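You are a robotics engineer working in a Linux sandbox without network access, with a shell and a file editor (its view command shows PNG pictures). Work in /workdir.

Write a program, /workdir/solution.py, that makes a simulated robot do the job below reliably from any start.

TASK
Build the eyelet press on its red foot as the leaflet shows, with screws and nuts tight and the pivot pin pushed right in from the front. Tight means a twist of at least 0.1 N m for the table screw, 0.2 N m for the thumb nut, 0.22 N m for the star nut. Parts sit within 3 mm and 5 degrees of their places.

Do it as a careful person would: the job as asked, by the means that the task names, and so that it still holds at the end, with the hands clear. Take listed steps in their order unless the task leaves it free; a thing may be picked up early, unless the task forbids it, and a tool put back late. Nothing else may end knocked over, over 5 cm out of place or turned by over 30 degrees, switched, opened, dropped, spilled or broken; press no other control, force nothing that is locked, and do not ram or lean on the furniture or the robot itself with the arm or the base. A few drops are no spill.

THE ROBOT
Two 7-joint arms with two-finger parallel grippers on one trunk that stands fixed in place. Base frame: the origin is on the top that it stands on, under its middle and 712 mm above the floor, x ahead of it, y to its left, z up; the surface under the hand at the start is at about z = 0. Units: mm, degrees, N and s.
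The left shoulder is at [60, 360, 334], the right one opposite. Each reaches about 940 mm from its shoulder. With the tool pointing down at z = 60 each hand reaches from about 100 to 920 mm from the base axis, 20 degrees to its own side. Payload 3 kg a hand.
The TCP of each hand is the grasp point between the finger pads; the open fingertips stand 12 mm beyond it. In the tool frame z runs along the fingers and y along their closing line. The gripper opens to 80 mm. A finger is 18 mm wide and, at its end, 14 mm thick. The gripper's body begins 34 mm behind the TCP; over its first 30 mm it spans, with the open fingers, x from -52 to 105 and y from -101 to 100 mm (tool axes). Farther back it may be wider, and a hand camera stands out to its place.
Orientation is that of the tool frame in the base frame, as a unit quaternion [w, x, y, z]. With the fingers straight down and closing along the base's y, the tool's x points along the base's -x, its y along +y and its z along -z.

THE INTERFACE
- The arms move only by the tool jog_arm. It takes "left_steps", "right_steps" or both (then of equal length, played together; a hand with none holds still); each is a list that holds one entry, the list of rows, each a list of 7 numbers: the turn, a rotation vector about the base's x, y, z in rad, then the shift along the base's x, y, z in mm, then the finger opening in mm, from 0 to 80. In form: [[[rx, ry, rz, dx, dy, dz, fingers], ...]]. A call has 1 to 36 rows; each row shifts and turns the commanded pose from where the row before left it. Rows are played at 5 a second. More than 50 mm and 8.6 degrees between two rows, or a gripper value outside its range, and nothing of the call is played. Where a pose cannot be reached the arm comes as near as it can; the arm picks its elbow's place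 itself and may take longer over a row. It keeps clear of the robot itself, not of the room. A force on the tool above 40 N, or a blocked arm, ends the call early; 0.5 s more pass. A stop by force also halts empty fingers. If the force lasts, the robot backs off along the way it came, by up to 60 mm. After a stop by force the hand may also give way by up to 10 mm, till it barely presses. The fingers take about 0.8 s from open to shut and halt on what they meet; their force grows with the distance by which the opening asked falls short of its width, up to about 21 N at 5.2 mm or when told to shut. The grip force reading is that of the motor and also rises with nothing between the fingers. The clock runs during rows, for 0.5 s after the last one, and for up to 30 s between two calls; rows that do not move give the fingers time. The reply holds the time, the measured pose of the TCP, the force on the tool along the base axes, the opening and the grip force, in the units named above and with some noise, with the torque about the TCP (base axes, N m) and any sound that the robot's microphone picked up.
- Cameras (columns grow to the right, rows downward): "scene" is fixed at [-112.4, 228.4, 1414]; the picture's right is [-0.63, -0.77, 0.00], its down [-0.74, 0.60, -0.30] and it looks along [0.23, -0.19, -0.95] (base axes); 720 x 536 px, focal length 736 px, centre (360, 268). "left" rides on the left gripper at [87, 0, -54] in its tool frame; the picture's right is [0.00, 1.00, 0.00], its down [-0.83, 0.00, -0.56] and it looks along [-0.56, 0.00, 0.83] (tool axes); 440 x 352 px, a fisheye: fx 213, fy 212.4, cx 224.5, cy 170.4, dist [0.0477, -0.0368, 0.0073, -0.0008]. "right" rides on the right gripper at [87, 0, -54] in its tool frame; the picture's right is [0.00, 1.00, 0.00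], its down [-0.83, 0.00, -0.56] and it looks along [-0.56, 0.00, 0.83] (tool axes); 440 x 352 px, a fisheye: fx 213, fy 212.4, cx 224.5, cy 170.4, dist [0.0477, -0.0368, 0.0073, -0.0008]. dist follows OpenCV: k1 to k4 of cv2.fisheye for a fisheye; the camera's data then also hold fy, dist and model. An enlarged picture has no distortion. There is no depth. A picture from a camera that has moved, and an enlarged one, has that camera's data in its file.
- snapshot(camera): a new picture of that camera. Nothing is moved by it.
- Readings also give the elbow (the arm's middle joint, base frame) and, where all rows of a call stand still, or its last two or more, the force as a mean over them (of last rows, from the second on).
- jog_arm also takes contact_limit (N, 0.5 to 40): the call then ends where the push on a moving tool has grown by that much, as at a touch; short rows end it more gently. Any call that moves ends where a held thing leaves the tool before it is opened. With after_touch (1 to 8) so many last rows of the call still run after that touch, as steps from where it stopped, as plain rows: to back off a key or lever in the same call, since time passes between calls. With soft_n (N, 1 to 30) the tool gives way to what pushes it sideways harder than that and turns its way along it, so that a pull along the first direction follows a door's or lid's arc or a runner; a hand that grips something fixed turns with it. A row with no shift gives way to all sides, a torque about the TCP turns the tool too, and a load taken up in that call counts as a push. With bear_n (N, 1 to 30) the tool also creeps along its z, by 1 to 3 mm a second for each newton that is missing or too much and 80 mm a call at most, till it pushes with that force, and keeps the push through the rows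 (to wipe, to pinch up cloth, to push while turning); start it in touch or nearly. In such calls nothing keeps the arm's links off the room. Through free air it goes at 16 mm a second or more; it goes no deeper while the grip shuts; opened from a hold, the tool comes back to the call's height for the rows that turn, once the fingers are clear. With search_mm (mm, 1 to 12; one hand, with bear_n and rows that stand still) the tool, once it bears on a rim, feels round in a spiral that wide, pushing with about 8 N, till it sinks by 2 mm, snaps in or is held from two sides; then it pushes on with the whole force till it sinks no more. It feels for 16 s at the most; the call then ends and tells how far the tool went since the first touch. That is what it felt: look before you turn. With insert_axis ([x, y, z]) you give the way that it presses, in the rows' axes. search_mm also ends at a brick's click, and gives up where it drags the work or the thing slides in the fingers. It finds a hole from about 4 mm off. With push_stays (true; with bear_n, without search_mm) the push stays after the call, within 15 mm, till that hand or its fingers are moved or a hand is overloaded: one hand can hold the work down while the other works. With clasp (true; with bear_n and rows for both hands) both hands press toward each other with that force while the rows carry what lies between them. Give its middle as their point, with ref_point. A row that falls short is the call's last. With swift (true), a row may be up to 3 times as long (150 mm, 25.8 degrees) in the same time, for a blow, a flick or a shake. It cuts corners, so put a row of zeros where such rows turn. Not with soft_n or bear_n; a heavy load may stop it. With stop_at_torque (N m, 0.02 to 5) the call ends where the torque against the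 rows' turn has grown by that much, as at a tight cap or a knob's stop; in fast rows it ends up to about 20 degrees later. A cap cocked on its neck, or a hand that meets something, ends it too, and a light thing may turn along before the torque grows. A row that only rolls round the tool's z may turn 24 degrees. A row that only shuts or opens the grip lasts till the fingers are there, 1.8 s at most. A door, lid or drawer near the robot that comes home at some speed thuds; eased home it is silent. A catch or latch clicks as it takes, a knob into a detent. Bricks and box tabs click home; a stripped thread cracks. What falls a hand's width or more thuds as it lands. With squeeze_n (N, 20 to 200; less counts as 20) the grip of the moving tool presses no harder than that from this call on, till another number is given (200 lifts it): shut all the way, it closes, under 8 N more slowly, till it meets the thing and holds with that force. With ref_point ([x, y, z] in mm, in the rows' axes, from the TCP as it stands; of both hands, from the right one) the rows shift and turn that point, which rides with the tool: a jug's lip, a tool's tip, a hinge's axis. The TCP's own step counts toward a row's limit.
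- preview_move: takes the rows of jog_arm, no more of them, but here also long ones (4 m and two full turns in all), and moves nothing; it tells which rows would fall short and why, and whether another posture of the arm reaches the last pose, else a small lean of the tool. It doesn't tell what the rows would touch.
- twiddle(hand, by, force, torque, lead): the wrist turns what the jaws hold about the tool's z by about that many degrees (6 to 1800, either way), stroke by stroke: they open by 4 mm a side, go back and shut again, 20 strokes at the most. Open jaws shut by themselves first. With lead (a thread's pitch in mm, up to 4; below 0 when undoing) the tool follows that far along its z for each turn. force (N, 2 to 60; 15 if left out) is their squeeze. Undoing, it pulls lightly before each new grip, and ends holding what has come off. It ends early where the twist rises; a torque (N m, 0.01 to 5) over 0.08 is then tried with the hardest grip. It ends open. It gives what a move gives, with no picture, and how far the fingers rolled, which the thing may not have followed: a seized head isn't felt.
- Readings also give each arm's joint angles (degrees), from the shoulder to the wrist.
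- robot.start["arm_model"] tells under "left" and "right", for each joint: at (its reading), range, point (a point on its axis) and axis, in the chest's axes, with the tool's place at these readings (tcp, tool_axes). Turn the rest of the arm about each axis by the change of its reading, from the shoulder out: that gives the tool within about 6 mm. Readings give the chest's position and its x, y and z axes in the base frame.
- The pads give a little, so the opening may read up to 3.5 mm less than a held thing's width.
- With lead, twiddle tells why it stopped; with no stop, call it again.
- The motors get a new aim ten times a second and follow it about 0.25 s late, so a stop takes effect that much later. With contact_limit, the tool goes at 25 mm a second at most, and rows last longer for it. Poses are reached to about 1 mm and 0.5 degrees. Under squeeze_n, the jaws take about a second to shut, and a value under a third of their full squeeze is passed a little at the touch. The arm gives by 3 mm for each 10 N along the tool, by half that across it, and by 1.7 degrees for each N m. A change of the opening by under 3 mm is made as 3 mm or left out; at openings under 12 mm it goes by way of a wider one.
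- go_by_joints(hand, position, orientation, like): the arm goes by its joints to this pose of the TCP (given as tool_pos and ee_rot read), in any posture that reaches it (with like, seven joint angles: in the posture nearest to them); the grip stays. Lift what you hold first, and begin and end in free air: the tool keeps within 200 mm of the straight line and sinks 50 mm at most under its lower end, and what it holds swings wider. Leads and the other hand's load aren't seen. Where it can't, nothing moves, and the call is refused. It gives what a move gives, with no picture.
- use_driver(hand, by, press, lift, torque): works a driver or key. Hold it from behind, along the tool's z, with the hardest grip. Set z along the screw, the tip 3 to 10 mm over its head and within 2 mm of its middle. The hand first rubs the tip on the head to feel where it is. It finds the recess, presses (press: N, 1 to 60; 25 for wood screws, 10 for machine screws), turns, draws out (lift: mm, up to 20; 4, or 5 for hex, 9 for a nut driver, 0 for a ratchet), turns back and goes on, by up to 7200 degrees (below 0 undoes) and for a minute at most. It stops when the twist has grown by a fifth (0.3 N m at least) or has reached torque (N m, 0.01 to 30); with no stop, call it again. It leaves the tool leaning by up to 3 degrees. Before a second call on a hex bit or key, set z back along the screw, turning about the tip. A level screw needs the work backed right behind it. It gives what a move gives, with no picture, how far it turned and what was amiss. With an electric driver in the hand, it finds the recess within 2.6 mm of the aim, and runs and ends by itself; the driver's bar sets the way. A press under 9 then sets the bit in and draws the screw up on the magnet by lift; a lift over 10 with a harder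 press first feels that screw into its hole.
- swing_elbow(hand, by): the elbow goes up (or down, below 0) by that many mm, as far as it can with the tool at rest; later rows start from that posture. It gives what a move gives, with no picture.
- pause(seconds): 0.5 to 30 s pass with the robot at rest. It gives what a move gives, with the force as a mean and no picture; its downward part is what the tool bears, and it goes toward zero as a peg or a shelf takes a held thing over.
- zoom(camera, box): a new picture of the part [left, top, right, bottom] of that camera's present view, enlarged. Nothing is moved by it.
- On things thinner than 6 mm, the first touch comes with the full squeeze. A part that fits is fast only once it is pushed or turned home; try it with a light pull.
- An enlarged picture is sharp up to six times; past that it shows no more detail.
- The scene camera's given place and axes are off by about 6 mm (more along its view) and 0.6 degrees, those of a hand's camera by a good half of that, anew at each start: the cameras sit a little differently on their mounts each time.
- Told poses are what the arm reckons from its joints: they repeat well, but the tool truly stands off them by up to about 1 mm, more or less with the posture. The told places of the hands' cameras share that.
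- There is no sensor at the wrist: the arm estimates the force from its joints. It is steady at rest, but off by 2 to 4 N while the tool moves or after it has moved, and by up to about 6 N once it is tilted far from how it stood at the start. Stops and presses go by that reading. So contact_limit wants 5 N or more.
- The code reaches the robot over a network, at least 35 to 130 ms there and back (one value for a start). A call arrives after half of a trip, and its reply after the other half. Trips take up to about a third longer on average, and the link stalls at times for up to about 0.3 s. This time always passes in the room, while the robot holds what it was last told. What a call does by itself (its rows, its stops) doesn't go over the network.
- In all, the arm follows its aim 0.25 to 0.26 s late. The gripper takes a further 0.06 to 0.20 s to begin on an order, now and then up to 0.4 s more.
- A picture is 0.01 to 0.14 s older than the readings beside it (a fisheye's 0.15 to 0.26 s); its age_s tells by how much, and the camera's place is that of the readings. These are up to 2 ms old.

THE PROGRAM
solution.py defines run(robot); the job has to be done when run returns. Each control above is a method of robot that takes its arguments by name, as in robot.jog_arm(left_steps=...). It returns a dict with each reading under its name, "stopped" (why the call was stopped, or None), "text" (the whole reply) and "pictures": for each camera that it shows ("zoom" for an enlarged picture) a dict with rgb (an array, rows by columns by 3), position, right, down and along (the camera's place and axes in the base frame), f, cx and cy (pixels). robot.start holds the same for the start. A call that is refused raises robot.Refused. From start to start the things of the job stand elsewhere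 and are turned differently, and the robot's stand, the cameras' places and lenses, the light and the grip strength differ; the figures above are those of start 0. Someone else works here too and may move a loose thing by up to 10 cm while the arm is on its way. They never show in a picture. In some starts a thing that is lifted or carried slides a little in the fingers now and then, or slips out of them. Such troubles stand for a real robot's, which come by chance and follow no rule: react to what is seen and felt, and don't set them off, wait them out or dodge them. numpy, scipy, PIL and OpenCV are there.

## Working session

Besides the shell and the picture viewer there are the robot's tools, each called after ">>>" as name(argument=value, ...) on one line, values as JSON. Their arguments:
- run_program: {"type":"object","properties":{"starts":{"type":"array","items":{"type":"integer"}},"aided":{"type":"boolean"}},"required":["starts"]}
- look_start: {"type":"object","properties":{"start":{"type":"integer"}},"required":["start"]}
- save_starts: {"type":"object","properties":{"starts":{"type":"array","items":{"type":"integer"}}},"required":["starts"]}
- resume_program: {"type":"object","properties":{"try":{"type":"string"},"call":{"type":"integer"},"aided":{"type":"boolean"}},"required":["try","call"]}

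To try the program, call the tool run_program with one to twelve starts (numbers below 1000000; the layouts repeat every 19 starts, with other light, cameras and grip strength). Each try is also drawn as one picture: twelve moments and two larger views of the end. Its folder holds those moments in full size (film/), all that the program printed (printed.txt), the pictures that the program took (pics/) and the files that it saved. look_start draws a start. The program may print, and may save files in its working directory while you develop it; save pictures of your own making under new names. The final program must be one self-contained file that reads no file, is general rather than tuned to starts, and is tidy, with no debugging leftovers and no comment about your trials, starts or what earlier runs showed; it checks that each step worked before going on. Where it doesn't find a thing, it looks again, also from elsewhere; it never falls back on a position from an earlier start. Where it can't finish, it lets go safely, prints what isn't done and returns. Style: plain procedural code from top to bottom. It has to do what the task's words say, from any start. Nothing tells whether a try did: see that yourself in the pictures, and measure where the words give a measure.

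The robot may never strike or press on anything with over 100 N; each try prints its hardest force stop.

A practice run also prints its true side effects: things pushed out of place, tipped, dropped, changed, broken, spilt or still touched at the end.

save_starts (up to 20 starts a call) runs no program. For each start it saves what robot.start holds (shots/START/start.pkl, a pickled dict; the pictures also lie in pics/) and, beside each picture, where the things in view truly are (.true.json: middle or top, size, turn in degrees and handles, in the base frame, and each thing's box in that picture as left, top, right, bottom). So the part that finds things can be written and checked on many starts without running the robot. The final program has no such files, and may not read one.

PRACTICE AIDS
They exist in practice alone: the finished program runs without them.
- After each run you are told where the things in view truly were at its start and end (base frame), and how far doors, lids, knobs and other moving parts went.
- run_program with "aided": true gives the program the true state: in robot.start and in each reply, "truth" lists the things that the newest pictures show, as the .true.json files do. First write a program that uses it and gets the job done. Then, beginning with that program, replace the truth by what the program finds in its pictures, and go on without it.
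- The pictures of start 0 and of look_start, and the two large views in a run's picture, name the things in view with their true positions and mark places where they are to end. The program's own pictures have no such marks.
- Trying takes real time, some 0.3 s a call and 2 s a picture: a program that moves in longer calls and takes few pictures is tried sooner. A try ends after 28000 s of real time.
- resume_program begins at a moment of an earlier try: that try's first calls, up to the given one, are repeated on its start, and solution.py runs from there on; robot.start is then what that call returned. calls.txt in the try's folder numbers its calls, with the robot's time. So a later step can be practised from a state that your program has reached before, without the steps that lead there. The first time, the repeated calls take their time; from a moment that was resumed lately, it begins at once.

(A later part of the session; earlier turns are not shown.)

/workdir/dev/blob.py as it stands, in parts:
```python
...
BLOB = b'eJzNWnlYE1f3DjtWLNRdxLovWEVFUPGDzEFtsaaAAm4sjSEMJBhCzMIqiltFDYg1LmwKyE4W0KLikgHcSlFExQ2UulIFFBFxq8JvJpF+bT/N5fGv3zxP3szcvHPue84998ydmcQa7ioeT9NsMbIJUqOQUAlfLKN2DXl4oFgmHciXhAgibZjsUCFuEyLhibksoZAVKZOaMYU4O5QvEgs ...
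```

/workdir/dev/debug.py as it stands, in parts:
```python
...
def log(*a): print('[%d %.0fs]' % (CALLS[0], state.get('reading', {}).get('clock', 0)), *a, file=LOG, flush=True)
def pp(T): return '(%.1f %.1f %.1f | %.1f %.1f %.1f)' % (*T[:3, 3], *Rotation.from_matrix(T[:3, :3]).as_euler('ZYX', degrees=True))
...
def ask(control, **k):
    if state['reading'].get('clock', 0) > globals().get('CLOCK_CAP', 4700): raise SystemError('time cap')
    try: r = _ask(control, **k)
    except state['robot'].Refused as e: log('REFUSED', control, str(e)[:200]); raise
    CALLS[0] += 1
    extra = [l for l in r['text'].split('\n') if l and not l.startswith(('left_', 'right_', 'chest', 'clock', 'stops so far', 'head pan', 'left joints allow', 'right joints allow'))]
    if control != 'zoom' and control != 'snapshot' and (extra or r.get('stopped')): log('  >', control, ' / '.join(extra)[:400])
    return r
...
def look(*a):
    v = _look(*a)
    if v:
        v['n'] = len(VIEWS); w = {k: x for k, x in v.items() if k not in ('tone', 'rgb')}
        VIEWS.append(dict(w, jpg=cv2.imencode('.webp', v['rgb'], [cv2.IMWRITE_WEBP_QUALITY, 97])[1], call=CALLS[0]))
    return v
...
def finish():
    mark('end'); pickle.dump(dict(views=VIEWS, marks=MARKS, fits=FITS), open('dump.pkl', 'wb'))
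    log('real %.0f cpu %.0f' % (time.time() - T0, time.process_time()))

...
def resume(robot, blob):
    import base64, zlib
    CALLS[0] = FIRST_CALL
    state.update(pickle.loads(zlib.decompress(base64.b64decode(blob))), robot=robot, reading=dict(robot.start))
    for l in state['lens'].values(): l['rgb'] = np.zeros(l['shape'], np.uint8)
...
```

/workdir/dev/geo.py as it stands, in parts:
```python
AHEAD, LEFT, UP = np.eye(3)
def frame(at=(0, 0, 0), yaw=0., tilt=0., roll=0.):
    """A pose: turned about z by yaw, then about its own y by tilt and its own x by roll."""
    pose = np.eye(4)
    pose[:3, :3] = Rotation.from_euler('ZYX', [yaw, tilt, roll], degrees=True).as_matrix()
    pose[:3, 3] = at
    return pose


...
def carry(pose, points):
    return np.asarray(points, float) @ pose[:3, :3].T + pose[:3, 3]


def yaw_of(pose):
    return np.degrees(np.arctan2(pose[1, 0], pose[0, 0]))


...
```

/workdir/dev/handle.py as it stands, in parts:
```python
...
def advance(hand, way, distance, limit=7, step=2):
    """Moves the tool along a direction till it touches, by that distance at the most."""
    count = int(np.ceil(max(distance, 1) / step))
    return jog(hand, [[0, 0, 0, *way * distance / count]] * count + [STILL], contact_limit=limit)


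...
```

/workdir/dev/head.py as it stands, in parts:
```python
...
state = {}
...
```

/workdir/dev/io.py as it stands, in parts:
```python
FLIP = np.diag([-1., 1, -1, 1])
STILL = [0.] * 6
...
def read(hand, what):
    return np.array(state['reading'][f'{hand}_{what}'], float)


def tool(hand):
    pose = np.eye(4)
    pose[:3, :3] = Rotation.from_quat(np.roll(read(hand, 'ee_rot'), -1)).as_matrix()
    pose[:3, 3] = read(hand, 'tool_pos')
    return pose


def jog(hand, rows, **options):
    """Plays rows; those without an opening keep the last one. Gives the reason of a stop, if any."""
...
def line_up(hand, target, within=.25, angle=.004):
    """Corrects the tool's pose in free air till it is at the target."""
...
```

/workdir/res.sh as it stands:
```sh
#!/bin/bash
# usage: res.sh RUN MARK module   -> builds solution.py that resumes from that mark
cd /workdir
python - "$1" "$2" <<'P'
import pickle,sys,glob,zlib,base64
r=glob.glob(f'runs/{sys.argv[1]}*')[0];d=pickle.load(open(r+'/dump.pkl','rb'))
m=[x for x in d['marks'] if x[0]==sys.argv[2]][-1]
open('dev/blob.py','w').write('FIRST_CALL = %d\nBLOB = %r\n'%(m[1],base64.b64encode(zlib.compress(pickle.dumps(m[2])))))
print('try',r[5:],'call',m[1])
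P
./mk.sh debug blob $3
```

```bash
cd /workdir && cat dev/survey.py
```

```text
LOOSE = ['tray', 'driver', 'table', 'anvil', 'guide', 'thumb', 'tube', 'arm', 'spring', 'collar', 'star', 'lever']
TRAY_PLACES = dict(screw1=frame((-73.2, 52, 8)), screw2=frame((-30, 52, 8)), ram=frame((72.1, 52, 8)), pin=frame((69.75, -56, 20)))
CELLS = [np.array([x, y, 0.]) for x in (110, 330, 550) for y in range(-770, 700, 220)]
HIGH = 425.


def begin(robot):
    state.update(robot=robot, reading=dict(robot.start), lens={}, mount={}, whites={}, things={}, placed=[], homes={},
                 trail={}, held={}, width={}, opening=dict(left=80., right=80.), plans={}, tried=None, failed=[], doubted=[],
                 done=set(), surveys=0, chance=np.random.default_rng(0))
    for camera in (*HANDS, 'scene'):
        picture = ask('snapshot', camera=camera)['pictures'][camera]
        place = inv(tool(camera) if camera in HANDS else np.eye(4)) @ camera_pose(picture)
        state['lens'][camera], state['mount'][camera], state['whites'][camera] = dict(picture, place=place), np.eye(4), []
    for hand in HANDS:
        glide(hand, raised(tool(hand), 520 - tool(hand)[2, 3]))


def visit(hand, pose, floor=100.):
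    """Takes the tool to a pose in free air, if it can get there."""
    around = surroundings(state['things'], other_arm(hand), floor)
    joints = posture_for(hand, [pose], around, carried_balls(hand), read(hand, 'joint angles'))[1]
    if joints is None or clearance(hand, joints[None], around, carried_balls(hand))[0] < 15:
        return False
    travel(hand, joints, floor)
    jog(hand, [STILL] * 2)
    return True


def park(hand, floor=100.):
    options = rests(hand)
    if np.abs(options - read(hand, 'joint angles')).max(1).min() > 12:
        travel(hand, options[0], floor)


def overview(camera):
    """Pictures of the top from where the camera is: close ones for the parts and wide ones for the tall things."""
    eye = ((tool(camera) if camera in HANDS else np.eye(4)) @ state['lens'][camera]['place'])[:3, 3]
    close = [look(camera, cell, 185) for cell in CELLS if np.linalg.norm((cell - eye)[:2]) < .8 * eye[2]]
    wide = [look(camera, (480, y, 130), 400) for y in (-150, 300)]
    return [view for view in close if view], [view for view in wide if view]


def survey():
    """Pictures of the whole top from high above, each time from other places."""
    floor = 100. if 'fan' in state['things'] and 'leaflet' in state['things'] else HIGH
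    taken, (x, aside, tilt) = [], ((340, 0, 20), (250, -90, 12), (430, 90, 28))[state['surveys'] % 3]
    state['surveys'] += 1
    for hand in HANDS:
        park(hand, floor)
    taken.append(overview('scene'))
    for hand, places in (('left', (290, 20)), ('right', (-190, -480))):
        for y in places:
            if visit(hand, frame((x, y + aside, 520), 0, tilt) @ FLIP, floor):
                taken.append(overview(hand))
        park(hand, floor)
    return sum((close for close, _ in taken), []), sum((wide for _, wide in taken), [])


def calibrate(camera, views, loose):
    """Fits the camera's mount, and within the given looseness the foot's place, to pictures of the foot."""
    foot, mount, sightings = state['things']['foot'], state['mount'][camera], []
    for view in views:
        middle = dict(view, aim=carry(foot, (50, 0, 0)))
        guesses = suggest(middle, 36, [('foot', LEVEL, yaw_of(foot) + np.array([-2, 0, 2]))], 1.5)
        if guesses:
            pose, score, _ = settle('foot', max(guesses, key=lambda guess: guess[0])[2], [view], (4, 6, .6, 3), (12, 8, 5, 3))
            if score > .3:
                sightings.append((screened(view, 'foot', pose, all_things()), inv(eye_of(view)) @ pose))
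    if len(sightings) < .6 * len(views) or not sightings:
        return False
    views = [view for view, _ in sightings]
    spread = np.r_[6, 6, 8, .6, .6, .6, loose, loose, loose / 3]

    def placed(x):
        return [inv(view['told'] @ mount @ nudge(x[:6])) @ foot @ nudge([x[6], x[7], 0, 0, 0, x[8]]) for view in views]

    def misses(x):
        marks = [[0, -40, 20], [0, 40, 20], [117, 0, 20], [117, 0, 100]]
        return np.r_[np.ravel([carry(a, marks) - carry(b, marks) for a, (_, b) in zip(placed(x), sightings)]), x / spread]
    x = least_squares(misses, np.zeros(9), loss='soft_l1').x
    x += fit(MODELS['foot'], views, lambda more: placed(x + more), spread / 2, (8, 5, 4, 3, 2, 2))
    state['mount'][camera], state['things']['foot'] = mount @ nudge(x[:6]), foot @ nudge([x[6], x[7], 0, 0, 0, x[8]])
    return True


def calibrate_hand(hand):
    park(OTHER[hand])
    views, foot = [], state['things']['foot']
    for turn, height in ((0, 170), (90, 250), (180, 170), (270, 250)):
        for more, higher in ((0, 0), (30, 0), (-30, 0), (0, 90), (45, 90), (-45, 90)):
            if visit(hand, foot @ frame((40, -10, height + higher), turn + more) @ FLIP):
                views += [look(hand, carry(foot, (x, 0, 20)), 75) for x in (0, 100)]
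                break
    views = [view for view in views if view]
    if len(views) < 4 or not calibrate(hand, views, 8):
        raise Trouble(f'the {hand} camera could not be set by the foot')


def find_standing(names, views):
    """Finds things that stand the right way up; the tray brings the small parts that are kept in it."""
    things = state['things']
    missing = find(names, views, 120)
    for name in names:
        if name not in [*missing, *LYING]:
            things[name][2, 3] = 0 if name == 'tray' else level_at(things[name][:3, 3], without(things, name))
    if 'tray' in names and 'tray' in things:
        things.update({name: things['tray'] @ place for name, place in without(TRAY_PLACES, *state['homes']).items()})
    return missing


def take_stock(_):
    """Finds everything on the top and sets the cameras by the foot."""
    close, wide, missing, things = [], [], ['foot', 'leaflet', 'fan'], state['things']
    for _ in range(3):
        if missing:
            more_close, more_wide = survey()
            close, wide = close + more_close, wide + more_wide
            missing = (find([name for name in missing if name == 'foot'], more_close, 120, slack=7)
                       + find([name for name in missing if name != 'foot'], wide, 330, step=6, slack=7))
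    if missing:
        raise Trouble('not found: ' + ', '.join(missing))
    things['foot'][2, 3] = 0
    for hand in HANDS:
        calibrate_hand(hand)
    if not calibrate('scene', best_views(things['foot'], [view for view in close if view['camera'] == 'scene'], 'foot'), .01):
        close = [view for view in close if view['camera'] != 'scene']
    for name, yaws in (('leaflet', [0]), ('fan', range(-10, 11, 5))):
        guesses = [things[name] @ frame((-35, 0, 0), yaw) @ frame((35, 0, 0)) for yaw in yaws]
        fits = [settle(name, guess, wide, (10, .1, .01, 3), (8, 5, 3, 2), 1.5) for guess in guesses]
        things[name] = max(fits, key=lambda row: row[1])[0]
    missing = find_standing(LOOSE, close)
    for _ in range(2):
        missing = missing and find_standing(missing, survey()[0])
    state['first seen'] = dict(things)


def close_views(name, pose, count=2, margin=15):
    """Pictures of a thing's place from several sides, taken by a free hand from as near as it gets."""
    views, middle = [], ball_of(name, pose)[:3]
    hands = sorted(set(HANDS) - set(state['held']), key=lambda hand: np.linalg.norm(SHOULDER[hand] - middle))
    offsets = [(0, 0, 140), (0, 0, 220), *[(*side, 160) for side in disc(200, sides=6)], *[(*side, 260) for side in disc(340, sides=8)]]
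    for offset, hand, yaw in product(offsets, hands, (0, 120, 240, 60, 180, 300)):
        if len(views) < count:
            park(OTHER[hand])
            if visit(hand, frame(middle + offset, yaw) @ FLIP):
                views += regard(hand, name, pose, margin)
    return views


def ways_to_rest(name, level=0):
    """Rows of the name, a pose in which the thing may rest on this level, and the yaws in which it is looked for."""
    rows = UPRIGHT[kind(name)][:1]
    for tilt, roll in FALLEN.get(kind(name), ()):
        step = 360 if tilt == 180 and kind(name) in AXES else 4 if ball_of(name, LEVEL)[3] > 40 else 10
        rows.append((grounded(name, frame(tilt=tilt, roll=roll)), range(0, 360, step)))
    return [(name, raised(pose, level), yaws) for pose, yaws in rows]


def levelled(name, pose):
    """The pose of a round thing, spun about its axis so that the fingers would close on it along a level line."""
    axis = AXES.get(kind(name))
    spins = [pose] if axis is None else [pose @ nudge([0, 0, 0, *angle * np.eye(3)[axis]]) for angle in range(360)]
    return max(spins, key=lambda spun: spun[2, 0 if axis == 2 else 2])


def examine(name, place, hints):
    """Searches round a place from near by, for the thing resting in any way or leaning. Gives rows of a score and a pose."""
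    views, things, rows = close_views(name, place, 3, 40), all_things(), []
    middle = ball_of(name, place)[:3]
    poses = [pose for pose in [place, *hints] if np.linalg.norm((ball_of(name, pose)[:3] - middle)[:2]) < 50]
    levels = {level_at(middle + [*shift, 0], things) for shift in [(0, 0), *disc(30, sides=4), *disc(70, sides=8)]}
    if 'arm' in state['placed'] and max(levels) > 15:
        levels.add(seat_of('spring')[2, 3])
    for level in levels:
        poses += [raised(pose, level - lowest(name, pose)) for _, _, pose in candidates(ways_to_rest(name, level), views, 45, 1.5, 0, 6)
                  if level_at(ball_of(name, pose)[:3], things) < level + 1]
    for pose in poses if views else ():
        for less, spread in ((0, (2, .3, .01, 3)), (.05, (4, 8, 10, 6))):
            seen, score, sight = settle(name, pose, views, spread, things=things)
            if lowest(name, seen) > min(8, lowest(name, pose)) - 1.5 and not overlap(name, seen, without(things, 'foot', *state['placed'])):
                rows.append((score * min(1, sight) - less, raised(seen, max(0, -lowest(name, seen)))))
    return rows


def hints_for(name):
    """Poses in which a lost thing may be: where it was last, in its seat, or standing or leaning in a hole of the tray."""
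    hints = state['trail'].get(name, [])[:3]
    if name in SEATS and SEATS[name][0] in ['foot', *state['placed']]:
        hints += [raised(seat_of(name), height) for height in np.arange(0, SEATS[name][2] + 4, 7)]
    for other, place in TRAY_PLACES.items():
        if kind(other) == kind(name) and 'tray' in state['things']:
            leans = [frame((0, 0, 5), yaw, 25) for yaw in range(0, 360, 45) if kind(name) == 'screw']
            hints += [state['things']['tray'] @ place @ lean for lean in [LEVEL, *leans]]
    return hints


def search(name, views):
    """Finds a lost thing, however it lies: the views suggest places, and a hand looks at these from near by."""
    hints = hints_for(name)
    likely = [(score - (np.linalg.norm((pose - hints[0])[:2, 3]) / 3000 if name in state['trail'] else 0), pose)
              for score, _, pose in candidates(ways_to_rest(name), views, 120, count=10)]
    places = [pose for score, pose in sorted(likely, key=first, reverse=True) if score > .1]
    rows, been = [(.27, None)], []
    for place in [*places[:2], *hints, *places[2:]]:
        middle = ball_of(name, place)[:2]
        if max(rows, key=first)[0] < .42 and len(been) < 7 and all(np.linalg.norm(middle - other) > 30 for other in been):
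            been.append(middle)
            rows += [(score - .07 * min(2, sum(alike(pose, other, 8, 181) for other in state['doubted'])), pose)
                     for score, pose in examine(name, place, hints)]
    pose = max(rows, key=first)[1]
    if pose is not None:
        state['things'][name] = levelled(name, pose)


def forget(name):
    """Notes that a thing is no longer where it was."""
    state['trail'].setdefault(name, []).insert(0, state['things'].pop(name))


def doubt(name):
    """Notes that what was taken for this thing may be something else."""
    state['doubted'].append(state['things'][name])
    forget(name)


def refresh():
    """Looks over the whole top again, and searches for the things that are not where they were noted."""
    views, things = survey()[0], state['things']
    for name in LOOSE:
        seen = name in things and name not in state['placed'] and best_views(things[name], views, name)
        if seen:
            _, score, sight = settle(name, things[name], seen, (1, .1, .01, 1), slack=1.5)
            if sight > .5 and score < .75 * SURE.get(name, .4):
                forget(name)
    if 'tray' not in things:
        find_standing(['tray'], views)
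    for name in ['driver', *SEATS]:
        if name not in all_things():
            search(name, views)
```

```bash
cd /workdir && python - <<'P'
import re
s=open('dev/debug.py').read()
s=s.replace("'left joints allow', 'right joints allow'))]","'left joints allow', 'right joints allow', 'hardest press of base'))]")
open('dev/debug.py','w').write(s)
P
for s in 96 97 98 99 100 101 102 103 104 105 106 107; do sed -i '/> [a-z_]* hardest press of base, trunk or arm so far: [0-9]* N$/d' runs/042_start$s/log.txt; done; grep -n "MARK\|TROUBLE" runs/042_start96/log.txt | cut -c1-100; ls runs/042_start96; grep -v "stroke\|height\| fit " runs/042_start103/log.txt | sed -n '/MARK mount ram/,$p' | sed -E 's/\[\[0 \([^]]*\)\]( \[[^]]*\])*\]/<goals>/; s/ +/ /g' | cut -c1-330 | head -60
```

```text
39:[133 138s] MARK take_stock parts
45:[150 212s] MARK held table
56:[171 250s] MARK mount table
62:[192 304s] MARK held screw1
73:[212 339s] MARK mount screw1
79:[228 372s] MARK held screw2
90:[249 410s] MARK mount screw2
133:[398 671s] MARK run_down screw2
176:[565 960s] MARK run_down screw1
183:[577 991s] MARK held driver
191:[599 1034s] MARK passed driver
204:[668 1136s] TROUBLE drive screw1 the left hand was stopped: stopped in row 15 (left hand): the a
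205:[668 1136s] MARK trouble
219:[727 1224s] MARK drive screw1
233:[799 1331s] TROUBLE drive screw2 the left hand was stopped: stopped in row 15 (left hand): the a
234:[799 1331s] MARK trouble
245:[850 1408s] MARK drive screw2
260:[882 1479s] MARK put_back driver
266:[903 1524s] MARK held anvil
277:[924 1561s] MARK mount anvil
283:[945 1632s] MARK held guide
294:[967 1670s] MARK mount guide
300:[984 1721s] MARK held thumb
311:[1005 1756s] MARK mount thumb
481:[1598 2668s] TROUBLE run_down thumb the thumb did not go down its thread
482:[1598 2668s] MARK trouble
578:[1979 3196s] TROUBLE run_down thumb the thumb did not go down its thread
579:[1979 3196s] MARK trouble
645:[2241 3709s] MARK run_down thumb
653:[2262 3771s] MARK held tube
663:[2285 3815s] MARK mount tube
665:[2285 3815s] MARK clear_ground arm
671:[2306 3892s] MARK held arm
681:[2326 4015s] MARK mount arm
687:[2344 4081s] MARK held spring
702:[2384 4143s] MARK mount spring
708:[2402 4222s] MARK held collar
719:[2423 4253s] MARK mount collar
725:[2443 4298s] MARK held ram
738:[2460 4332s] MARK mount ram
744:[2480 4377s] MARK held star
755:[2500 4405s] MARK mount star
834:[2663 4701s] MARK end
calls.txt
dump.pkl
film
film.png
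log.txt
pics
printed.txt
solution.py
[2022 3632s] MARK mount ram
[2022 3632s] plan_move star <dict> <goals> [(0.0 0.0 3.0 | 0.0 0.0 0.0)] 22.00 <function upright at 0x7f6786d41940> 36 -> None cpu 0.2
[2022 3632s] plan_move star <dict> <32> {limit=36 anyhow=False} -> None cpu 1.6
[2022 3632s] plan_move star <dict> <goals> [(0.0 0.0 3.0 | 0.0 0.0 0.0)] 22.00 <function upright at 0x7f6786d41940> 55 -> None cpu 0.2
[2022 3632s] plan_move star <dict> <32> {limit=55 anyhow=False} -> <left tilt -30 cost 34 47 wait -80 at (113.5 -252.5 21.4 | -123.3 -30.0 0.0) top [ 149. -217. 146.]> cpu 6.7
[2022 3632s] plan_move star <dict> <goals> [(0.0 0.0 3.0 | 0.0 0.0 0.0)] 22.00 <function upright at 0x7f6786d41940> 55 -> <right tilt 0 cost 1 10 wait -45 at (280.0 160.0 18.0 | 15.0 0.0 0.0) top [280. 160. 163.]> cpu 11.0
[2033 3684s] > jog_arm left hand out of reach, approached as far as the arm can: row 9 (row 9: the arm would meet the robot's body; short by 3.0 mm and 0.0 degrees)
[2034 3685s] > jog_arm left hand out of reach, approached as far as the arm can: row 1 (row 1: the arm would meet the robot's body; short by 3.0 mm and 0.0 degrees)
[2034 3685s] take star <left tilt -30 cost 34 47 wait -80 at (113.5 -252.5 21.4 | -123.3 -30.0 0.0) top [ 149. -217. 146.]> RAISED Blocked('the left hand fell short')
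[2034 3685s] TROUBLE mount star the left hand fell short
[2034 3685s] MARK trouble
[2121 3751s] refresh -> None cpu 4.0
[2121 3751s] plan_move star <dict> <goals> [(0.0 0.0 3.0 | 0.0 0.0 0.0)] 22.00 <function upright at 0x7f6786d41940> 36 -> None cpu 0.2
[2121 3751s] plan_move star <dict> <32> {limit=36 anyhow=False} -> None cpu 1.4
[2121 3751s] plan_move star <dict> <goals> [(0.0 0.0 3.0 | 0.0 0.0 0.0)] 22.00 <function upright at 0x7f6786d41940> 55 -> None cpu 0.2
[2121 3751s] plan_move star <dict> <32> {limit=55 anyhow=False} -> <right tilt 50 cost 32 53 wait -45 at (118.2 -246.6 21.4 | 55.9 50.0 -0.0) top [ 83. -211. 326.]> cpu 4.4
[2121 3751s] plan_move star <dict> <goals> [(0.0 0.0 3.0 | 0.0 0.0 0.0)] 22.00 <function upright at 0x7f6786d41940> 55 -> <right tilt 0 cost 1 10 wait -45 at (240.0 120.0 18.0 | 0.0 0.0 0.0) top [240. 120. 163.]> cpu 13.6
[2130 3798s] > jog_arm right hand out of reach, approached as far as the arm can: row 11 (row 11: the arm would meet the robot's body; short by 5.0 mm and 0.0 degrees)
[2131 3800s] take star <right tilt 50 cost 32 53 wait -45 at (118.2 -246.6 21.4 | 55.9 50.0 -0.0) top [ 83. -211. 326.]> RAISED Blocked('the right hand fell short')
[2131 3800s] TROUBLE mount star the right hand fell short
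[2131 3800s] MARK trouble
[2222 3869s] refresh -> None cpu 4.4
[2222 3869s] plan_move star <dict> <goals> [(0.0 0.0 3.0 | 0.0 0.0 0.0)] 22.00 <function upright at 0x7f6786d41940> 36 -> None cpu 0.2
[2222 3869s] plan_move star <dict> <32> {limit=36 anyhow=False} -> None cpu 1.4
[2222 3869s] plan_move star <dict> <goals> [(0.0 0.0 3.0 | 0.0 0.0 0.0)] 22.00 <function upright at 0x7f6786d41940> 55 -> None cpu 0.2
[2222 3869s] plan_move star <dict> <32> {limit=55 anyhow=False} -> None cpu 2.5
[2222 3869s] make_room star <goals> 55 <function fetch.<locals>.any_plan_for at 0x7f6786d6d580> -> False cpu 0.0
[2222 3869s] plan_move star <dict> <goals> [(0.0 0.0 3.0 | 0.0 0.0 0.0)] 22.00 <function upright at 0x7f6786d41940> 90 -> None cpu 0.2
[2222 3869s] plan_move star <dict> <32> {limit=90 anyhow=False} -> <left tilt 50 cost 41 62 wait 30 at (118.5 -247.7 21.4 | 56.0 50.0 -0.0) top [ 173. -193. 163.]> cpu 12.1
[2222 3869s] plan_move star <dict> <goals> [(0.0 0.0 3.0 | 0.0 0.0 0.0)] 22.00 <function upright at 0x7f6786d41940> 90 -> <right tilt 0 cost 1 10 wait -45 at (300.0 160.0 18.0 | 15.0 0.0 0.0) top [300. 160. 163.]> cpu 8.5
[2238 3928s] take star <left tilt 50 cost 41 62 wait 30 at (118.5 -247.7 21.4 | 56.0 50.0 -0.0) top [ 173. -193. 163.]> RAISED Blocked('the fingers met something at the star')
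[2238 3928s] TROUBLE mount star the fingers met something at the star
[2238 3928s] MARK trouble
[2309 3976s] MARK search star
[2309 3976s] found star (113.6 -252.7 0.9 | -2.2 0.0 -0.0) 0.67 0.67 0.40 0.32 0.32 0.29 0.23 0.19 0.18 0.14
[2326 4011s] found star (114.0 -251.0 0.1 | -5.3 -0.0 -0.0) 0.64 0.60 0.36 0.22 0.17 0.16
[2326 4011s] EXAMINE star [ 113.59 -252.72 8.93] views 772 774 0.56 (114.0 -251.0 0.0 | -5.8 -0.0 -0.0) 0.55 (114.5 -251.0 0.9 | -4.8 -0.0 -0.0)
[2326 4011s] RESULT star ('(114.0 -251.0 0.0 | -5.8 -0.0 -0.0)', array([ 113.99, -251.04, 8.03]))
[2326 4011s] refresh -> None cpu 13.3
[2326 4011s] plan_move star <dict> <goals> [(0.0 0.0 3.0 | 0.0 0.0 0.0)] 22.00 <function upright at 0x7f6786d41940> 36 -> None cpu 0.2
[2326 4011s] plan_move star <dict> <32> {limit=36 anyhow=False} -> None cpu 1.4
[2326 4011s] plan_move star <dict> <32> {limit=36 anyhow=True} -> None cpu 2.2
[2326 4011s] plan_move star <dict> <goals> [(0.0 0.0 3.0 | 0.0 0.0 0.0)] 22.00 <function upright at 0x7f6786d41940> 55 -> None cpu 0.2
[2326 4011s] plan_move star <dict> <32> {limit=55 anyhow=False} -> None cpu 1.6
[2326 4011s] plan_move star <dict> <32> {limit=55 anyhow=True} -> None cpu 3.3
[2326 4011s] make_room star <goals> 55 <function fetch.<locals>.any_plan_for at 0x7f6786d6d800> -> False cpu 0.0
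[2326 4011s] plan_move star <dict> <goals> [(0.0 0.0 3.0 | 0.0 0.0 0.0)] 22.00 <function upright at 0x7f6786d41940> 90 -> None cpu 0.2
[2326 4011s] plan_move star <dict> <32> {limit=90 anyhow=False} -> <right tilt 50 cost 49 73 wait -45 at (114.6 -245.1 21.4 | 84.2 50.0 -0.0) top [ 79. -210. 326.]> cpu 13.1
[2326 4011s] plan_move star <dict> <goals> [(0.0 0.0 3.0 | 0.0 0.0 0.0)] 22.00 <function upright at 0x7f6786d41940> 90 -> <right tilt 0 cost 1 10 wait -45 at (300.0 160.0 18.0 | 180.0 0.0 0.0) top [300. 160. 163.]> cpu 8.3
[2335 4067s] > jog_arm right hand out of reach, approached as far as the arm can: row 11 (row 11: the arm would meet the robot's body; short by 4.0 mm and 0.0 degrees)
[2336 4068s] > jog_arm right hand out of reach, approached as far as the arm can: row 1 (row 1: the arm would meet the robot's body; short by 5.0 mm and 0.0 degrees)
[2336 4068s] take star <right tilt 50 cost 49 73 wait -45 at (114.6 -245.1 21.4 | 84.2 50.0 -0.0) top [ 79. -210. 326.]> RAISED Blocked('the right hand fell short')
[2336 4068s] TROUBLE mount star the right hand fell short
[2336 4068s] MARK trouble
[2424 4143s] refresh -> None cpu 4.4
[2424 4143s] plan_move star <dict> <goals> [(0.0 0.0 3.0 | 0.0 0.0 0.0)] 22.00 <function upright at 0x7f6786d41940> 36 -> None cpu 0.2
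[2424 4143s] plan_move star <dict> <32> {limit=36 anyhow=False} -> None cpu 1.4
[2424 4143s] plan_move star <dict> <32> {limit=36 anyhow=True} -> None cpu 2.3
[2424 4143s] plan_move star <dict> <goals> [(0.0 0.0 3.0 | 0.0 0.0 0.0)] 22.00 <function upright at 0x7f6786d41940> 55 -> None cpu 0.2
[2424 4143s] plan_move star <dict> <32> {limit=55 anyhow=False} -> None cpu 1.4
```

```bash
cd /workdir && sed -n 385,480p runs/042_start96/log.txt | grep -v fit | cut -c1-60 | paste - - | head -40; sed -n 1395,1412p runs/042_start96/calls.txt | cut -c1-200; cat runs/042_start96/printed.txt | head
```

```text
[1326 2249s]    height 0.5 -0.4	[1335 2263s]    stroke 40 0.01
[1336 2265s]    height 0.4 -0.5	[1345 2280s]    stroke 40 -0.01
[1347 2281s]    height 0.3 -0.5	[1352 2290s]    stroke 40 -0.01
[1354 2291s]    height 0.2 -0.4	[1363 2306s]    stroke 40 -0.03
[1365 2307s]    height 0.1 -0.6	[1374 2322s]    stroke 40 -0.07
[1376 2323s]    height -0.0 -0.8	[1385 2338s]    stroke 40 -0.10
[1387 2340s]    height -0.2 -1.1	[1396 2354s]    stroke 39 -0.04
[1398 2356s]    height -0.3 -0.8	[1401 2362s]    stroke 40 -0.10
[1403 2364s]    height -0.4 -0.5	[1412 2379s]    stroke 40 0.02
[1414 2380s]    height -0.5 -0.7	[1423 2395s]    stroke 40 0.04
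[1425 2396s]    height -0.6 -1.1	[1434 2411s]    stroke 40 0.00
[1436 2413s]    height -0.7 -0.7	[1445 2429s]    stroke 40 0.04
[1447 2430s]    height -0.8 -0.6	[1456 2446s]    stroke 40 -0.04
[1458 2447s]    height -0.9 -0.7	[1467 2463s]    stroke 40 0.05
[1469 2465s]    height -1.0 -0.5	[1478 2480s]    stroke 40 -0.02
[1480 2481s]    height -1.2 -0.9	[1484 2489s]    stroke 40 -0.06
[1486 2491s]    height -1.3 -0.6	[1489 2497s]    stroke 40 -0.04
[1491 2498s]    height -1.4 -0.5	[1494 2505s]    stroke 40 0.08
[1496 2506s]    height -1.5 -0.5	[1499 2512s]    stroke 40 0.01
[1501 2514s]    height -1.6 -0.6	[1510 2529s]    stroke 40 -0.04
[1512 2531s]    height -1.7 -0.6	[1515 2538s]    stroke 40 -0.01
[1517 2539s]    height -1.8 -0.7	[1521 2547s]    stroke 40 0.05
[1523 2548s]    height -1.9 -0.6	[1526 2555s]    stroke 40 0.10
[1528 2557s]    height -2.0 -0.8	[1531 2563s]    stroke 40 0.06
[1533 2565s]    height -2.2 -0.8	[1536 2572s]    stroke 40 0.01
[1538 2574s]    height -2.3 -0.6	[1542 2582s]    stroke 40 0.08
[1544 2584s]    height -2.4 -0.7	[1547 2590s]    stroke 40 0.05
[1549 2591s]    height -2.5 -0.7	[1552 2598s]    stroke 40 0.05
[1554 2600s]    height -2.6 -0.8	[1563 2615s]    stroke 40 -0.01
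[1565 2617s]    height -2.7 -0.4	[1574 2632s]    stroke 40 -0.04
[1576 2634s]    height -2.8 -0.7	[1581 2643s]    stroke 40 -0.01
[1583 2644s]    height -2.9 -0.5	[1592 2659s]    stroke 40 0.19
[1594 2660s]    height -3.0 -0.7	
1395 2352.9 s jog_arm
1396 2354.5 s jog_arm
1397 2356.1 s jog_arm
1398 2356.3 s zoom
1399 2357.7 s jog_arm
1400 2360.9 s jog_arm
1401 2362.5 s jog_arm
1402 2364.1 s jog_arm
1403 2364.4 s zoom
1404 2365.9 s jog_arm
1405 2367.2 s jog_arm
1406 2368.7 s jog_arm
1407 2370.0 s jog_arm
1408 2371.4 s jog_arm
1409 2372.7 s jog_arm
1410 2374.1 s jog_arm
1411 2377.3 s jog_arm
1412 2378.9 s jog_arm
screw1: the left hand was stopped: stopped in row 15 (left hand): the arm was blocked (forearm on something outside); the commanded pose is now the measured one
screw2: the left hand was stopped: stopped in row 15 (left hand): the arm was blocked (forearm on something outside); the commanded pose is now the measured one
thumb: the thumb did not go down its thread
thumb: the thumb did not go down its thread
FAILED ^^^^^^^^^^^^^^^^^^^^^^^^^
  File "solution.py", line 2267, in ask
    if state['reading'].get('clock', 0) > globals().get('CLOCK_CAP', 4700): raise SystemError('time cap')
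                                                                            ^^^^^^^^^^^^^^^^^^^^^^^^^^^^^
SystemError: time cap
```

```bash
cd /workdir && cat > dev/e14.py <<'P'
def run(robot):
    resume(robot, BLOB)
    hand = 'right'
    try:
        T = tool(hand); log('at', pp(T @ FLIP), read(hand, 'width'))
        state['opening'][hand] = 33.
        base = frame(T[:3, 3] * [1, 1, 0])
        def at(tips, yaw): return base @ frame((0, 0, tips + 12), yaw) @ FLIP
        def tw(tips, limit, grip=True, rate=4):
            start = at(tips, 102); line_up(hand, start, .6)
            if grip: jog(hand, [[*STILL, 0]])
            w, g, t0 = read(hand, 'width'), read(hand, 'grip_force'), read(hand, 'ft_torque')[2]
            s = jog(hand, [[0, 0, -np.radians(rate), 0, 0, 0]] * (24 // rate), stop_at_torque=limit)
            turned, t1 = 102 - yaw_of(tool(hand) @ FLIP), read(hand, 'ft_torque')[2]
            jog(hand, [[*STILL, 33], STILL, STILL]); t2 = read(hand, 'ft_torque')[2]
            return '%s%2.0f(%.2f %.2f %.2f w%.1f g%.0f)' % ('S' if s else '-', turned, t0, t1, t2, w, g)
        def pull(tips):
            line_up(hand, at(tips, 90), .6); jog(hand, [[*STILL, 0], STILL, STILL]); f0 = read(hand, 'ft_force')[2]; out = []
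            for _ in range(7):
                jog(hand, [[0, 0, 0, 0, 0, 1.5]]); out.append('%.0f/%.1f' % (read(hand, 'ft_force')[2] - f0, tool(hand)[2, 3] - tips - 12))
            jog(hand, [[*STILL, 33], STILL, STILL]); print('pull', tips, *out)
        for limit in (.15, .2, .25, .3, .35):
            print('free', limit, *[tw(40.5, limit, False) for _ in range(4)])
        for tips in (40.5, 38.5, 36.5, 40.5):
            line_up(hand, at(40.5, 90), .6)
            print('down', advance(hand, -UP, 40.5 - tips, 6, 1))
            for limit in (.25, .35, .45, .55, .7):
                print(tips, limit, *[tw(tips, limit) for _ in range(3)])
            pull(tips)
            look(hand, base[:3, 3] + [0, 0, 44], 35)
    except Exception: log(traceback.format_exc()); print(traceback.format_exc())
    finish()
P
./res.sh 042_start96 "mount thumb" e14
```

```text
try 042_start96 call 1005
2368 /workdir/solution.py
```

>>> resume_program(try="042_start96", call=1412)

```text
start 96: the program ran to its end; ended at 3242 s after 638 calls; force stops 0; side effects: none; picture: runs/043_start96/film.png
truly, at the start (base frame, mm): press table middle [183.0, 279.0, 4.0], turned 168.0 degrees; eyelet anvil middle [299.0, -261.0, 25.0], turned -23.0 degrees; edge guide middle [135.0, 164.0, 9.0], turned 122.0 degrees; spacer tube middle [544.0, 240.0, 30.0], turned -148.0 degrees; press arm middle [370.0, 187.0, 39.0], turned -69.0 degrees; clamp collar middle [262.0, 365.0, 4.0], turned 90.0 degrees; return spring middle [281.0, 176.0, 13.0], turned -3.0 degrees; press ram middle [396.0, -317.0, 52.0], turned -90.0 degrees; press lever middle [522.0, -330.0, 11.0], turned -156.0 degrees; pivot pin middle [300.0, -315.0, 20.0], turned -90.0 degrees; table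 screw middle [396.0, -172.0, 19.0], turned -90.0 degrees; table screw middle [396.0, -215.0, 19.0], turned -90.0 degrees; thumb nut middle [156.0, -116.0, 8.0], turned -33.0 degrees; star nut middle [218.0, -268.0, 8.0], turned -53.0 degrees; desk fan vanes middle [414.0, 443.0, 265.0], turned to 0.0 degrees (shut 0.0, open 180.0); desk fan middle [455.0, 451.0, 200.0], turned -80.0 degrees
truly, at the end (base frame, mm): press table middle [334.0, 65.0, 24.0], turned -90.0 degrees; eyelet anvil middle [334.0, 65.0, 25.0], turned -84.0 degrees; spacer tube middle [544.0, 240.0, 30.0], turned -148.0 degrees; press arm middle [370.0, 187.0, 39.0], turned -69.0 degrees; clamp collar middle [262.0, 365.0, 4.0], turned 90.0 degrees; return spring middle [281.0, 176.0, 13.0], turned -3.0 degrees; press ram middle [396.0, -317.0, 52.0], turned -90.0 degrees; press lever middle [522.0, -330.0, 11.0], turned -156.0 degrees; pivot pin middle [300.0, -315.0, 20.0], turned -90.0 degrees; table screw middle [334.0, 93.0, 21.0], turned 136.0 degrees; star nut middle [218.0, -268.0, 8.0], turned -53.0 degrees; cross screwdriver middle [234.0, 42.0, 15.0], turned -102.0 degrees; leaflet middle [541.0, -19.0, 133.0], turned -92.0 degrees; parts holder middle [344.0, -245.0, 18.0], turned -90.0 degrees; desk fan vanes middle [414.0, 444.0, 265.0], turned to 0.1 degrees (shut 0.0, open 180.0); desk fan plug middle [685.0, 230.0, 160.0], turned -90.0 degrees
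truly, parts that move: desk fan vanes turns from 0 (shut) to 180 (open) degrees: 0 at the start, 0 to 0.1 on the way, 0.1 at the end; desk fan speed dial turns from 0 (shut) to 120 (open) degrees: 0 at the start, 0 to 0 on the way, 0 at the end
4(-0.02 0.02 0.02 w34.6 g0)
free 0.35 -24(-0.01 0.01 0.04 w34.6 g0) -24(-0.18 0.03 0.04 w34.6 g0) -24(-0.05 0.08 0.09 w34.6 g0) -24(0.01 -0.12 -0.15 w34.6 g0)
down None
40.5 0.25 S23(0.03 0.14 0.13 w24.8 g22) S23(0.00 -0.03 0.01 w24.8 g22) S22(0.02 0.01 0.01 w24.8 g21)
40.5 0.35 S24(0.01 0.06 0.06 w24.8 g22) -23(0.04 0.25 0.02 w24.8 g22) S21(-0.05 -0.13 0.00 w24.8 g22)
40.5 0.45 -23(0.18 0.14 0.03 w24.8 g22) -24(0.03 0.18 0.01 w24.8 g22) -24(-0.01 0.16 0.02 w24.8 g22)
40.5 0.55 -24(0.10 0.22 0.16 w24.8 g22) -24(0.04 0.23 -0.02 w24.8 g22) -23(0.00 0.02 -0.16 w24.8 g22)
40.5 0.7 -23(-0.03 0.12 -0.07 w24.8 g22) -24(-0.07 0.22 0.07 w24.8 g22) -24(0.03 0.23 0.09 w24.8 g22)
pull 40.5 -4/-0.5 -9/-0.5 -12/-0.5 -14/0.9 -14/2.6 -15/3.1 -4/10.0
down None
38.5 0.25 S23(0.03 0.17 0.09 w24.8 g23) S 4(0.00 -0.03 0.01 w24.8 g22) -24(0.01 0.30 0.08 w24.8 g22)
38.5 0.35 -23(0.20 0.16 0.01 w24.8 g22) -23(0.05 0.24 0.02 w24.8 g22) -24(0.00 0.21 0.07 w24.8 g22)
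38.5 0.45 -23(-0.02 0.19 0.01 w24.8 g22) -24(0.08 0.19 -0.02 w24.8 g22) -24(0.00 0.17 0.00 w24.8 g23)
38.5 0.55 -24(0.04 0.09 -0.04 w24.8 g21) -23(-0.02 0.21 0.02 w24.8 g22) -24(0.18 0.19 0.02 w24.8 g22)
38.5 0.7 -24(0.04 0.09 -0.05 w24.8 g22) -24(-0.06 0.20 0.08 w24.8 g23) -24(0.07 0.19 0.07 w24.8 g22)
pull 38.5 -2/0.8 -8/0.8 -11/1.0 -14/3.1 -14/4.7 -1/10.3 -2/11.6
down None
36.5 0.25 -24(0.12 0.20 0.02 w24.8 g22) S 3(-0.08 -0.07 -0.07 w24.8 g22) -24(-0.02 0.12 0.00 w24.8 g23)
36.5 0.35 -24(0.02 0.01 -0.05 w24.8 g22) -24(0.11 0.07 -0.05 w24.8 g21) -24(-0.13 0.09 0.00 w24.8 g22)
36.5 0.45 -24(-0.08 0.05 0.00 w24.8 g22) -24(0.15 0.14 -0.02 w24.8 g22) -24(0.07 -0.04 -0.17 w24.8 g22)
36.5 0.55 -24(0.07 0.14 0.05 w24.5 g22) -24(0.22 0.10 -0.01 w24.8 g22) -24(0.10 0.05 0.01 w24.8 g22)
36.5 0.7 -24(0.00 0.04 -0.06 w24.8 g22) -24(-0.01 -0.05 -0.05 w24.8 g22) -24(0.00 0.16 0.10 w24.8 g22)
pull 36.5 -6/0.7 -8/0.8 -14/0.9 -14/1.5 -14/3.2 -15/4.2 -16/5.8
down None
40.5 0.25 -24(-0.03 -0.11 -0.20 w24.5 g22) S 2(-0.07 0.03 -0.01 w24.5 g22) S 1(0.06 0.03 0.06 w24.5 g22)
40.5 0.35 -24(0.06 0.09 0.05 w24.5 g22) -24(0.03 -0.02 -0.04 w24.5 g22) -24(0.09 0.08 -0.01 w24.5 g22)
40.5 0.45 -24(0.09 0.10 0.02 w24.5 g22) -24(0.14 0.18 0.14 w24.5 g22) -24(0.05 0.10 0.04 w24.5 g21)
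40.5 0.55 -24(-0.08 0.07 -0.02 w24.5 g22) -24(-0.08 0.12 0.04 w24.5 g22) -24(0.13 -0.20 -0.18 w24.5 g22)
40.5 0.7 -24(0.11 0.17 0.17 w24.1 g22) -24(-0.03 -0.01 0.00 w24.1 g22) -24(0.03 -0.04 -0.10 w24.1 g22)
pull 40.5 -4/-0.1 -9/-0.1 -11/1.4 -11/2.8 -9/3.7 0/7.7 1/9.1
```

```bash
cd /workdir && head -5 runs/043_start96/printed.txt; cat > dev/e14.py <<'P'
def run(robot):
    resume(robot, BLOB)
    hand = 'right'
    try:
        T = tool(hand); log('at', pp(T @ FLIP), read(hand, 'width'))
        state['opening'][hand] = 33.
        base = frame(T[:3, 3] * [1, 1, 0])
        def at(tips, yaw, off=0): return base @ frame((0, 0, tips + 12), yaw) @ FLIP @ frame((off, 0, 0))
        def pull(tips, off, way=1, **o):
            line_up(hand, at(tips, 90, off), .4); jog(hand, [[*STILL, 0], STILL, STILL], **o); f0 = read(hand, 'ft_force')[2]; out = ['w%.1f g%.0f' % (read(hand, 'width'), read(hand, 'grip_force'))]
            look(hand, base[:3, 3] + [0, 0, 44], 35)
            for _ in range(7):
                jog(hand, [[0, 0, 0, 0, 0, 1.7 * way]]); d = tool(hand)[2, 3] - tips - 12
                out.append('%.0f/%.1f' % (read(hand, 'ft_force')[2] - f0, d))
                if abs(d) > 2.5: break
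            jog(hand, [[*STILL, 33], STILL, STILL]); print('pull', tips, off, *out)
        for off in (0, 2, 4, 6, -2, -4, -6):
            pull(36.5, off)
        pull(36.5, 0, squeeze_n=200)
        pull(36.5, 0, squeeze_n=60)
        pull(39, 0, -1, squeeze_n=200)
        jog(hand, [[*STILL, 45], STILL, STILL]); line_up(hand, at(60, 90))
        for s in (1, -1): look(hand, carry(tool(hand), (0, 22 * s, 0)), 22)
    except Exception: log(traceback.format_exc()); print(traceback.format_exc())
    finish()
P
./res.sh 042_start96 "mount thumb" e14
```

```text
free 0.15 -24(0.09 0.08 0.08 w34.6 g0) -24(-0.01 0.00 0.01 w34.6 g0) -24(0.06 0.03 0.02 w34.6 g0) -24(0.17 0.06 0.06 w34.6 g0)
free 0.2 -24(0.07 -0.02 0.00 w34.6 g0) -24(0.01 -0.07 -0.04 w34.6 g0) -24(0.09 0.11 0.10 w34.6 g0) -24(0.06 0.03 0.03 w34.6 g0)
free 0.25 -24(-0.05 -0.08 -0.11 w34.6 g0) -24(0.03 0.12 0.07 w34.6 g0) -24(0.04 0.08 0.06 w34.6 g0) -24(-0.03 0.01 0.01 w34.6 g0)
free 0.3 -24(0.10 0.09 0.08 w34.6 g0) -24(-0.06 -0.08 -0.07 w34.6 g0) -24(0.01 -0.14 -0.13 w34.6 g0) -24(-0.02 0.02 0.02 w34.6 g0)
free 0.35 -24(-0.01 0.01 0.04 w34.6 g0) -24(-0.18 0.03 0.04 w34.6 g0) -24(-0.05 0.08 0.09 w34.6 g0) -24(0.01 -0.12 -0.15 w34.6 g0)
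try 042_start96 call 1005
2361 /workdir/solution.py
```

>>> resume_program(try="042_start96", call=1412)

```text
start 96: the program ran to its end; ended at 2522 s after 131 calls; force stops 0; side effects: none; picture: runs/044_start96/film.png
truly, at the start (base frame, mm): press table middle [183.0, 279.0, 4.0], turned 168.0 degrees; eyelet anvil middle [299.0, -261.0, 25.0], turned -23.0 degrees; edge guide middle [135.0, 164.0, 9.0], turned 122.0 degrees; spacer tube middle [544.0, 240.0, 30.0], turned -148.0 degrees; press arm middle [370.0, 187.0, 39.0], turned -69.0 degrees; clamp collar middle [262.0, 365.0, 4.0], turned 90.0 degrees; return spring middle [281.0, 176.0, 13.0], turned -3.0 degrees; press ram middle [396.0, -317.0, 52.0], turned -90.0 degrees; press lever middle [522.0, -330.0, 11.0], turned -156.0 degrees; pivot pin middle [300.0, -315.0, 20.0], turned -90.0 degrees; table screw middle [396.0, -172.0, 19.0], turned -90.0 degrees; table screw middle [396.0, -215.0, 19.0], turned -90.0 degrees; thumb nut middle [156.0, -116.0, 8.0], turned -33.0 degrees; star nut middle [218.0, -268.0, 8.0], turned -53.0 degrees; desk fan vanes middle [414.0, 443.0, 265.0], turned to 0.0 degrees (shut 0.0, open 180.0); desk fan middle [455.0, 451.0, 200.0], turned -80.0 degrees
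truly, at the end (base frame, mm): press table middle [334.0, 65.0, 24.0], turned -90.0 degrees; eyelet anvil middle [334.0, 65.0, 25.0], turned -84.0 degrees; edge guide middle [334.0, 5.0, 29.0], turned -90.0 degrees; spacer tube middle [544.0, 240.0, 30.0], turned -148.0 degrees; press arm middle [370.0, 187.0, 39.0], turned -69.0 degrees; clamp collar middle [262.0, 365.0, 4.0], turned 90.0 degrees; return spring middle [281.0, 176.0, 13.0], turned -3.0 degrees; press ram middle [396.0, -317.0, 52.0], turned -90.0 degrees; press lever middle [522.0, -330.0, 11.0], turned -156.0 degrees; pivot pin middle [300.0, -315.0, 20.0], turned -90.0 degrees; table screw middle [334.0, 93.0, 21.0], turned 136.0 degrees; table screw middle [334.0, 37.0, 21.0], turned 75.0 degrees; star nut middle [218.0, -268.0, 8.0], turned -53.0 degrees; cross screwdriver middle [234.0, 42.0, 15.0], turned -102.0 degrees; leaflet middle [541.0, -19.0, 133.0], turned -92.0 degrees; parts holder middle [344.0, -245.0, 18.0], turned -90.0 degrees
truly, parts that move: desk fan vanes turns from 0 (shut) to 180 (open) degrees: 0 at the start, 0 to 0 on the way, 0 at the end
pull 36.5 0 w24.8 g22 -6/0.3 -9/0.3 -13/1.5 -13/3.1
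pull 36.5 2 w24.8 g22 -7/0.0 -13/0.1 -14/1.1 -14/2.6
pull 36.5 4 w24.8 g23 -6/-0.5 -10/-0.5 -14/0.8 -14/2.1 -13/4.7
pull 36.5 6 w24.8 g22 -4/0.7 -11/0.7 -14/1.9 -15/2.9
pull 36.5 -2 w24.8 g22 -3/0.2 -9/0.2 -12/0.4 -15/3.2
pull 36.5 -4 w24.8 g22 -6/0.4 -10/0.4 -13/1.7 -13/3.5
pull 36.5 -6 w24.8 g22 -7/-0.5 -10/-0.5 -13/0.7 -14/3.3
pull 36.5 0 w24.8 g22 -3/0.2 -8/0.2 -13/1.4 -13/2.5 -14/4.9
pull 36.5 0 w24.8 g22 -2/0.0 -8/0.1 -8/1.2 -12/2.5 -13/4.4
pull 39 0 w24.8 g22 2/-0.7 9/-0.7 12/-1.4 13/-2.2 13/-4.1
```

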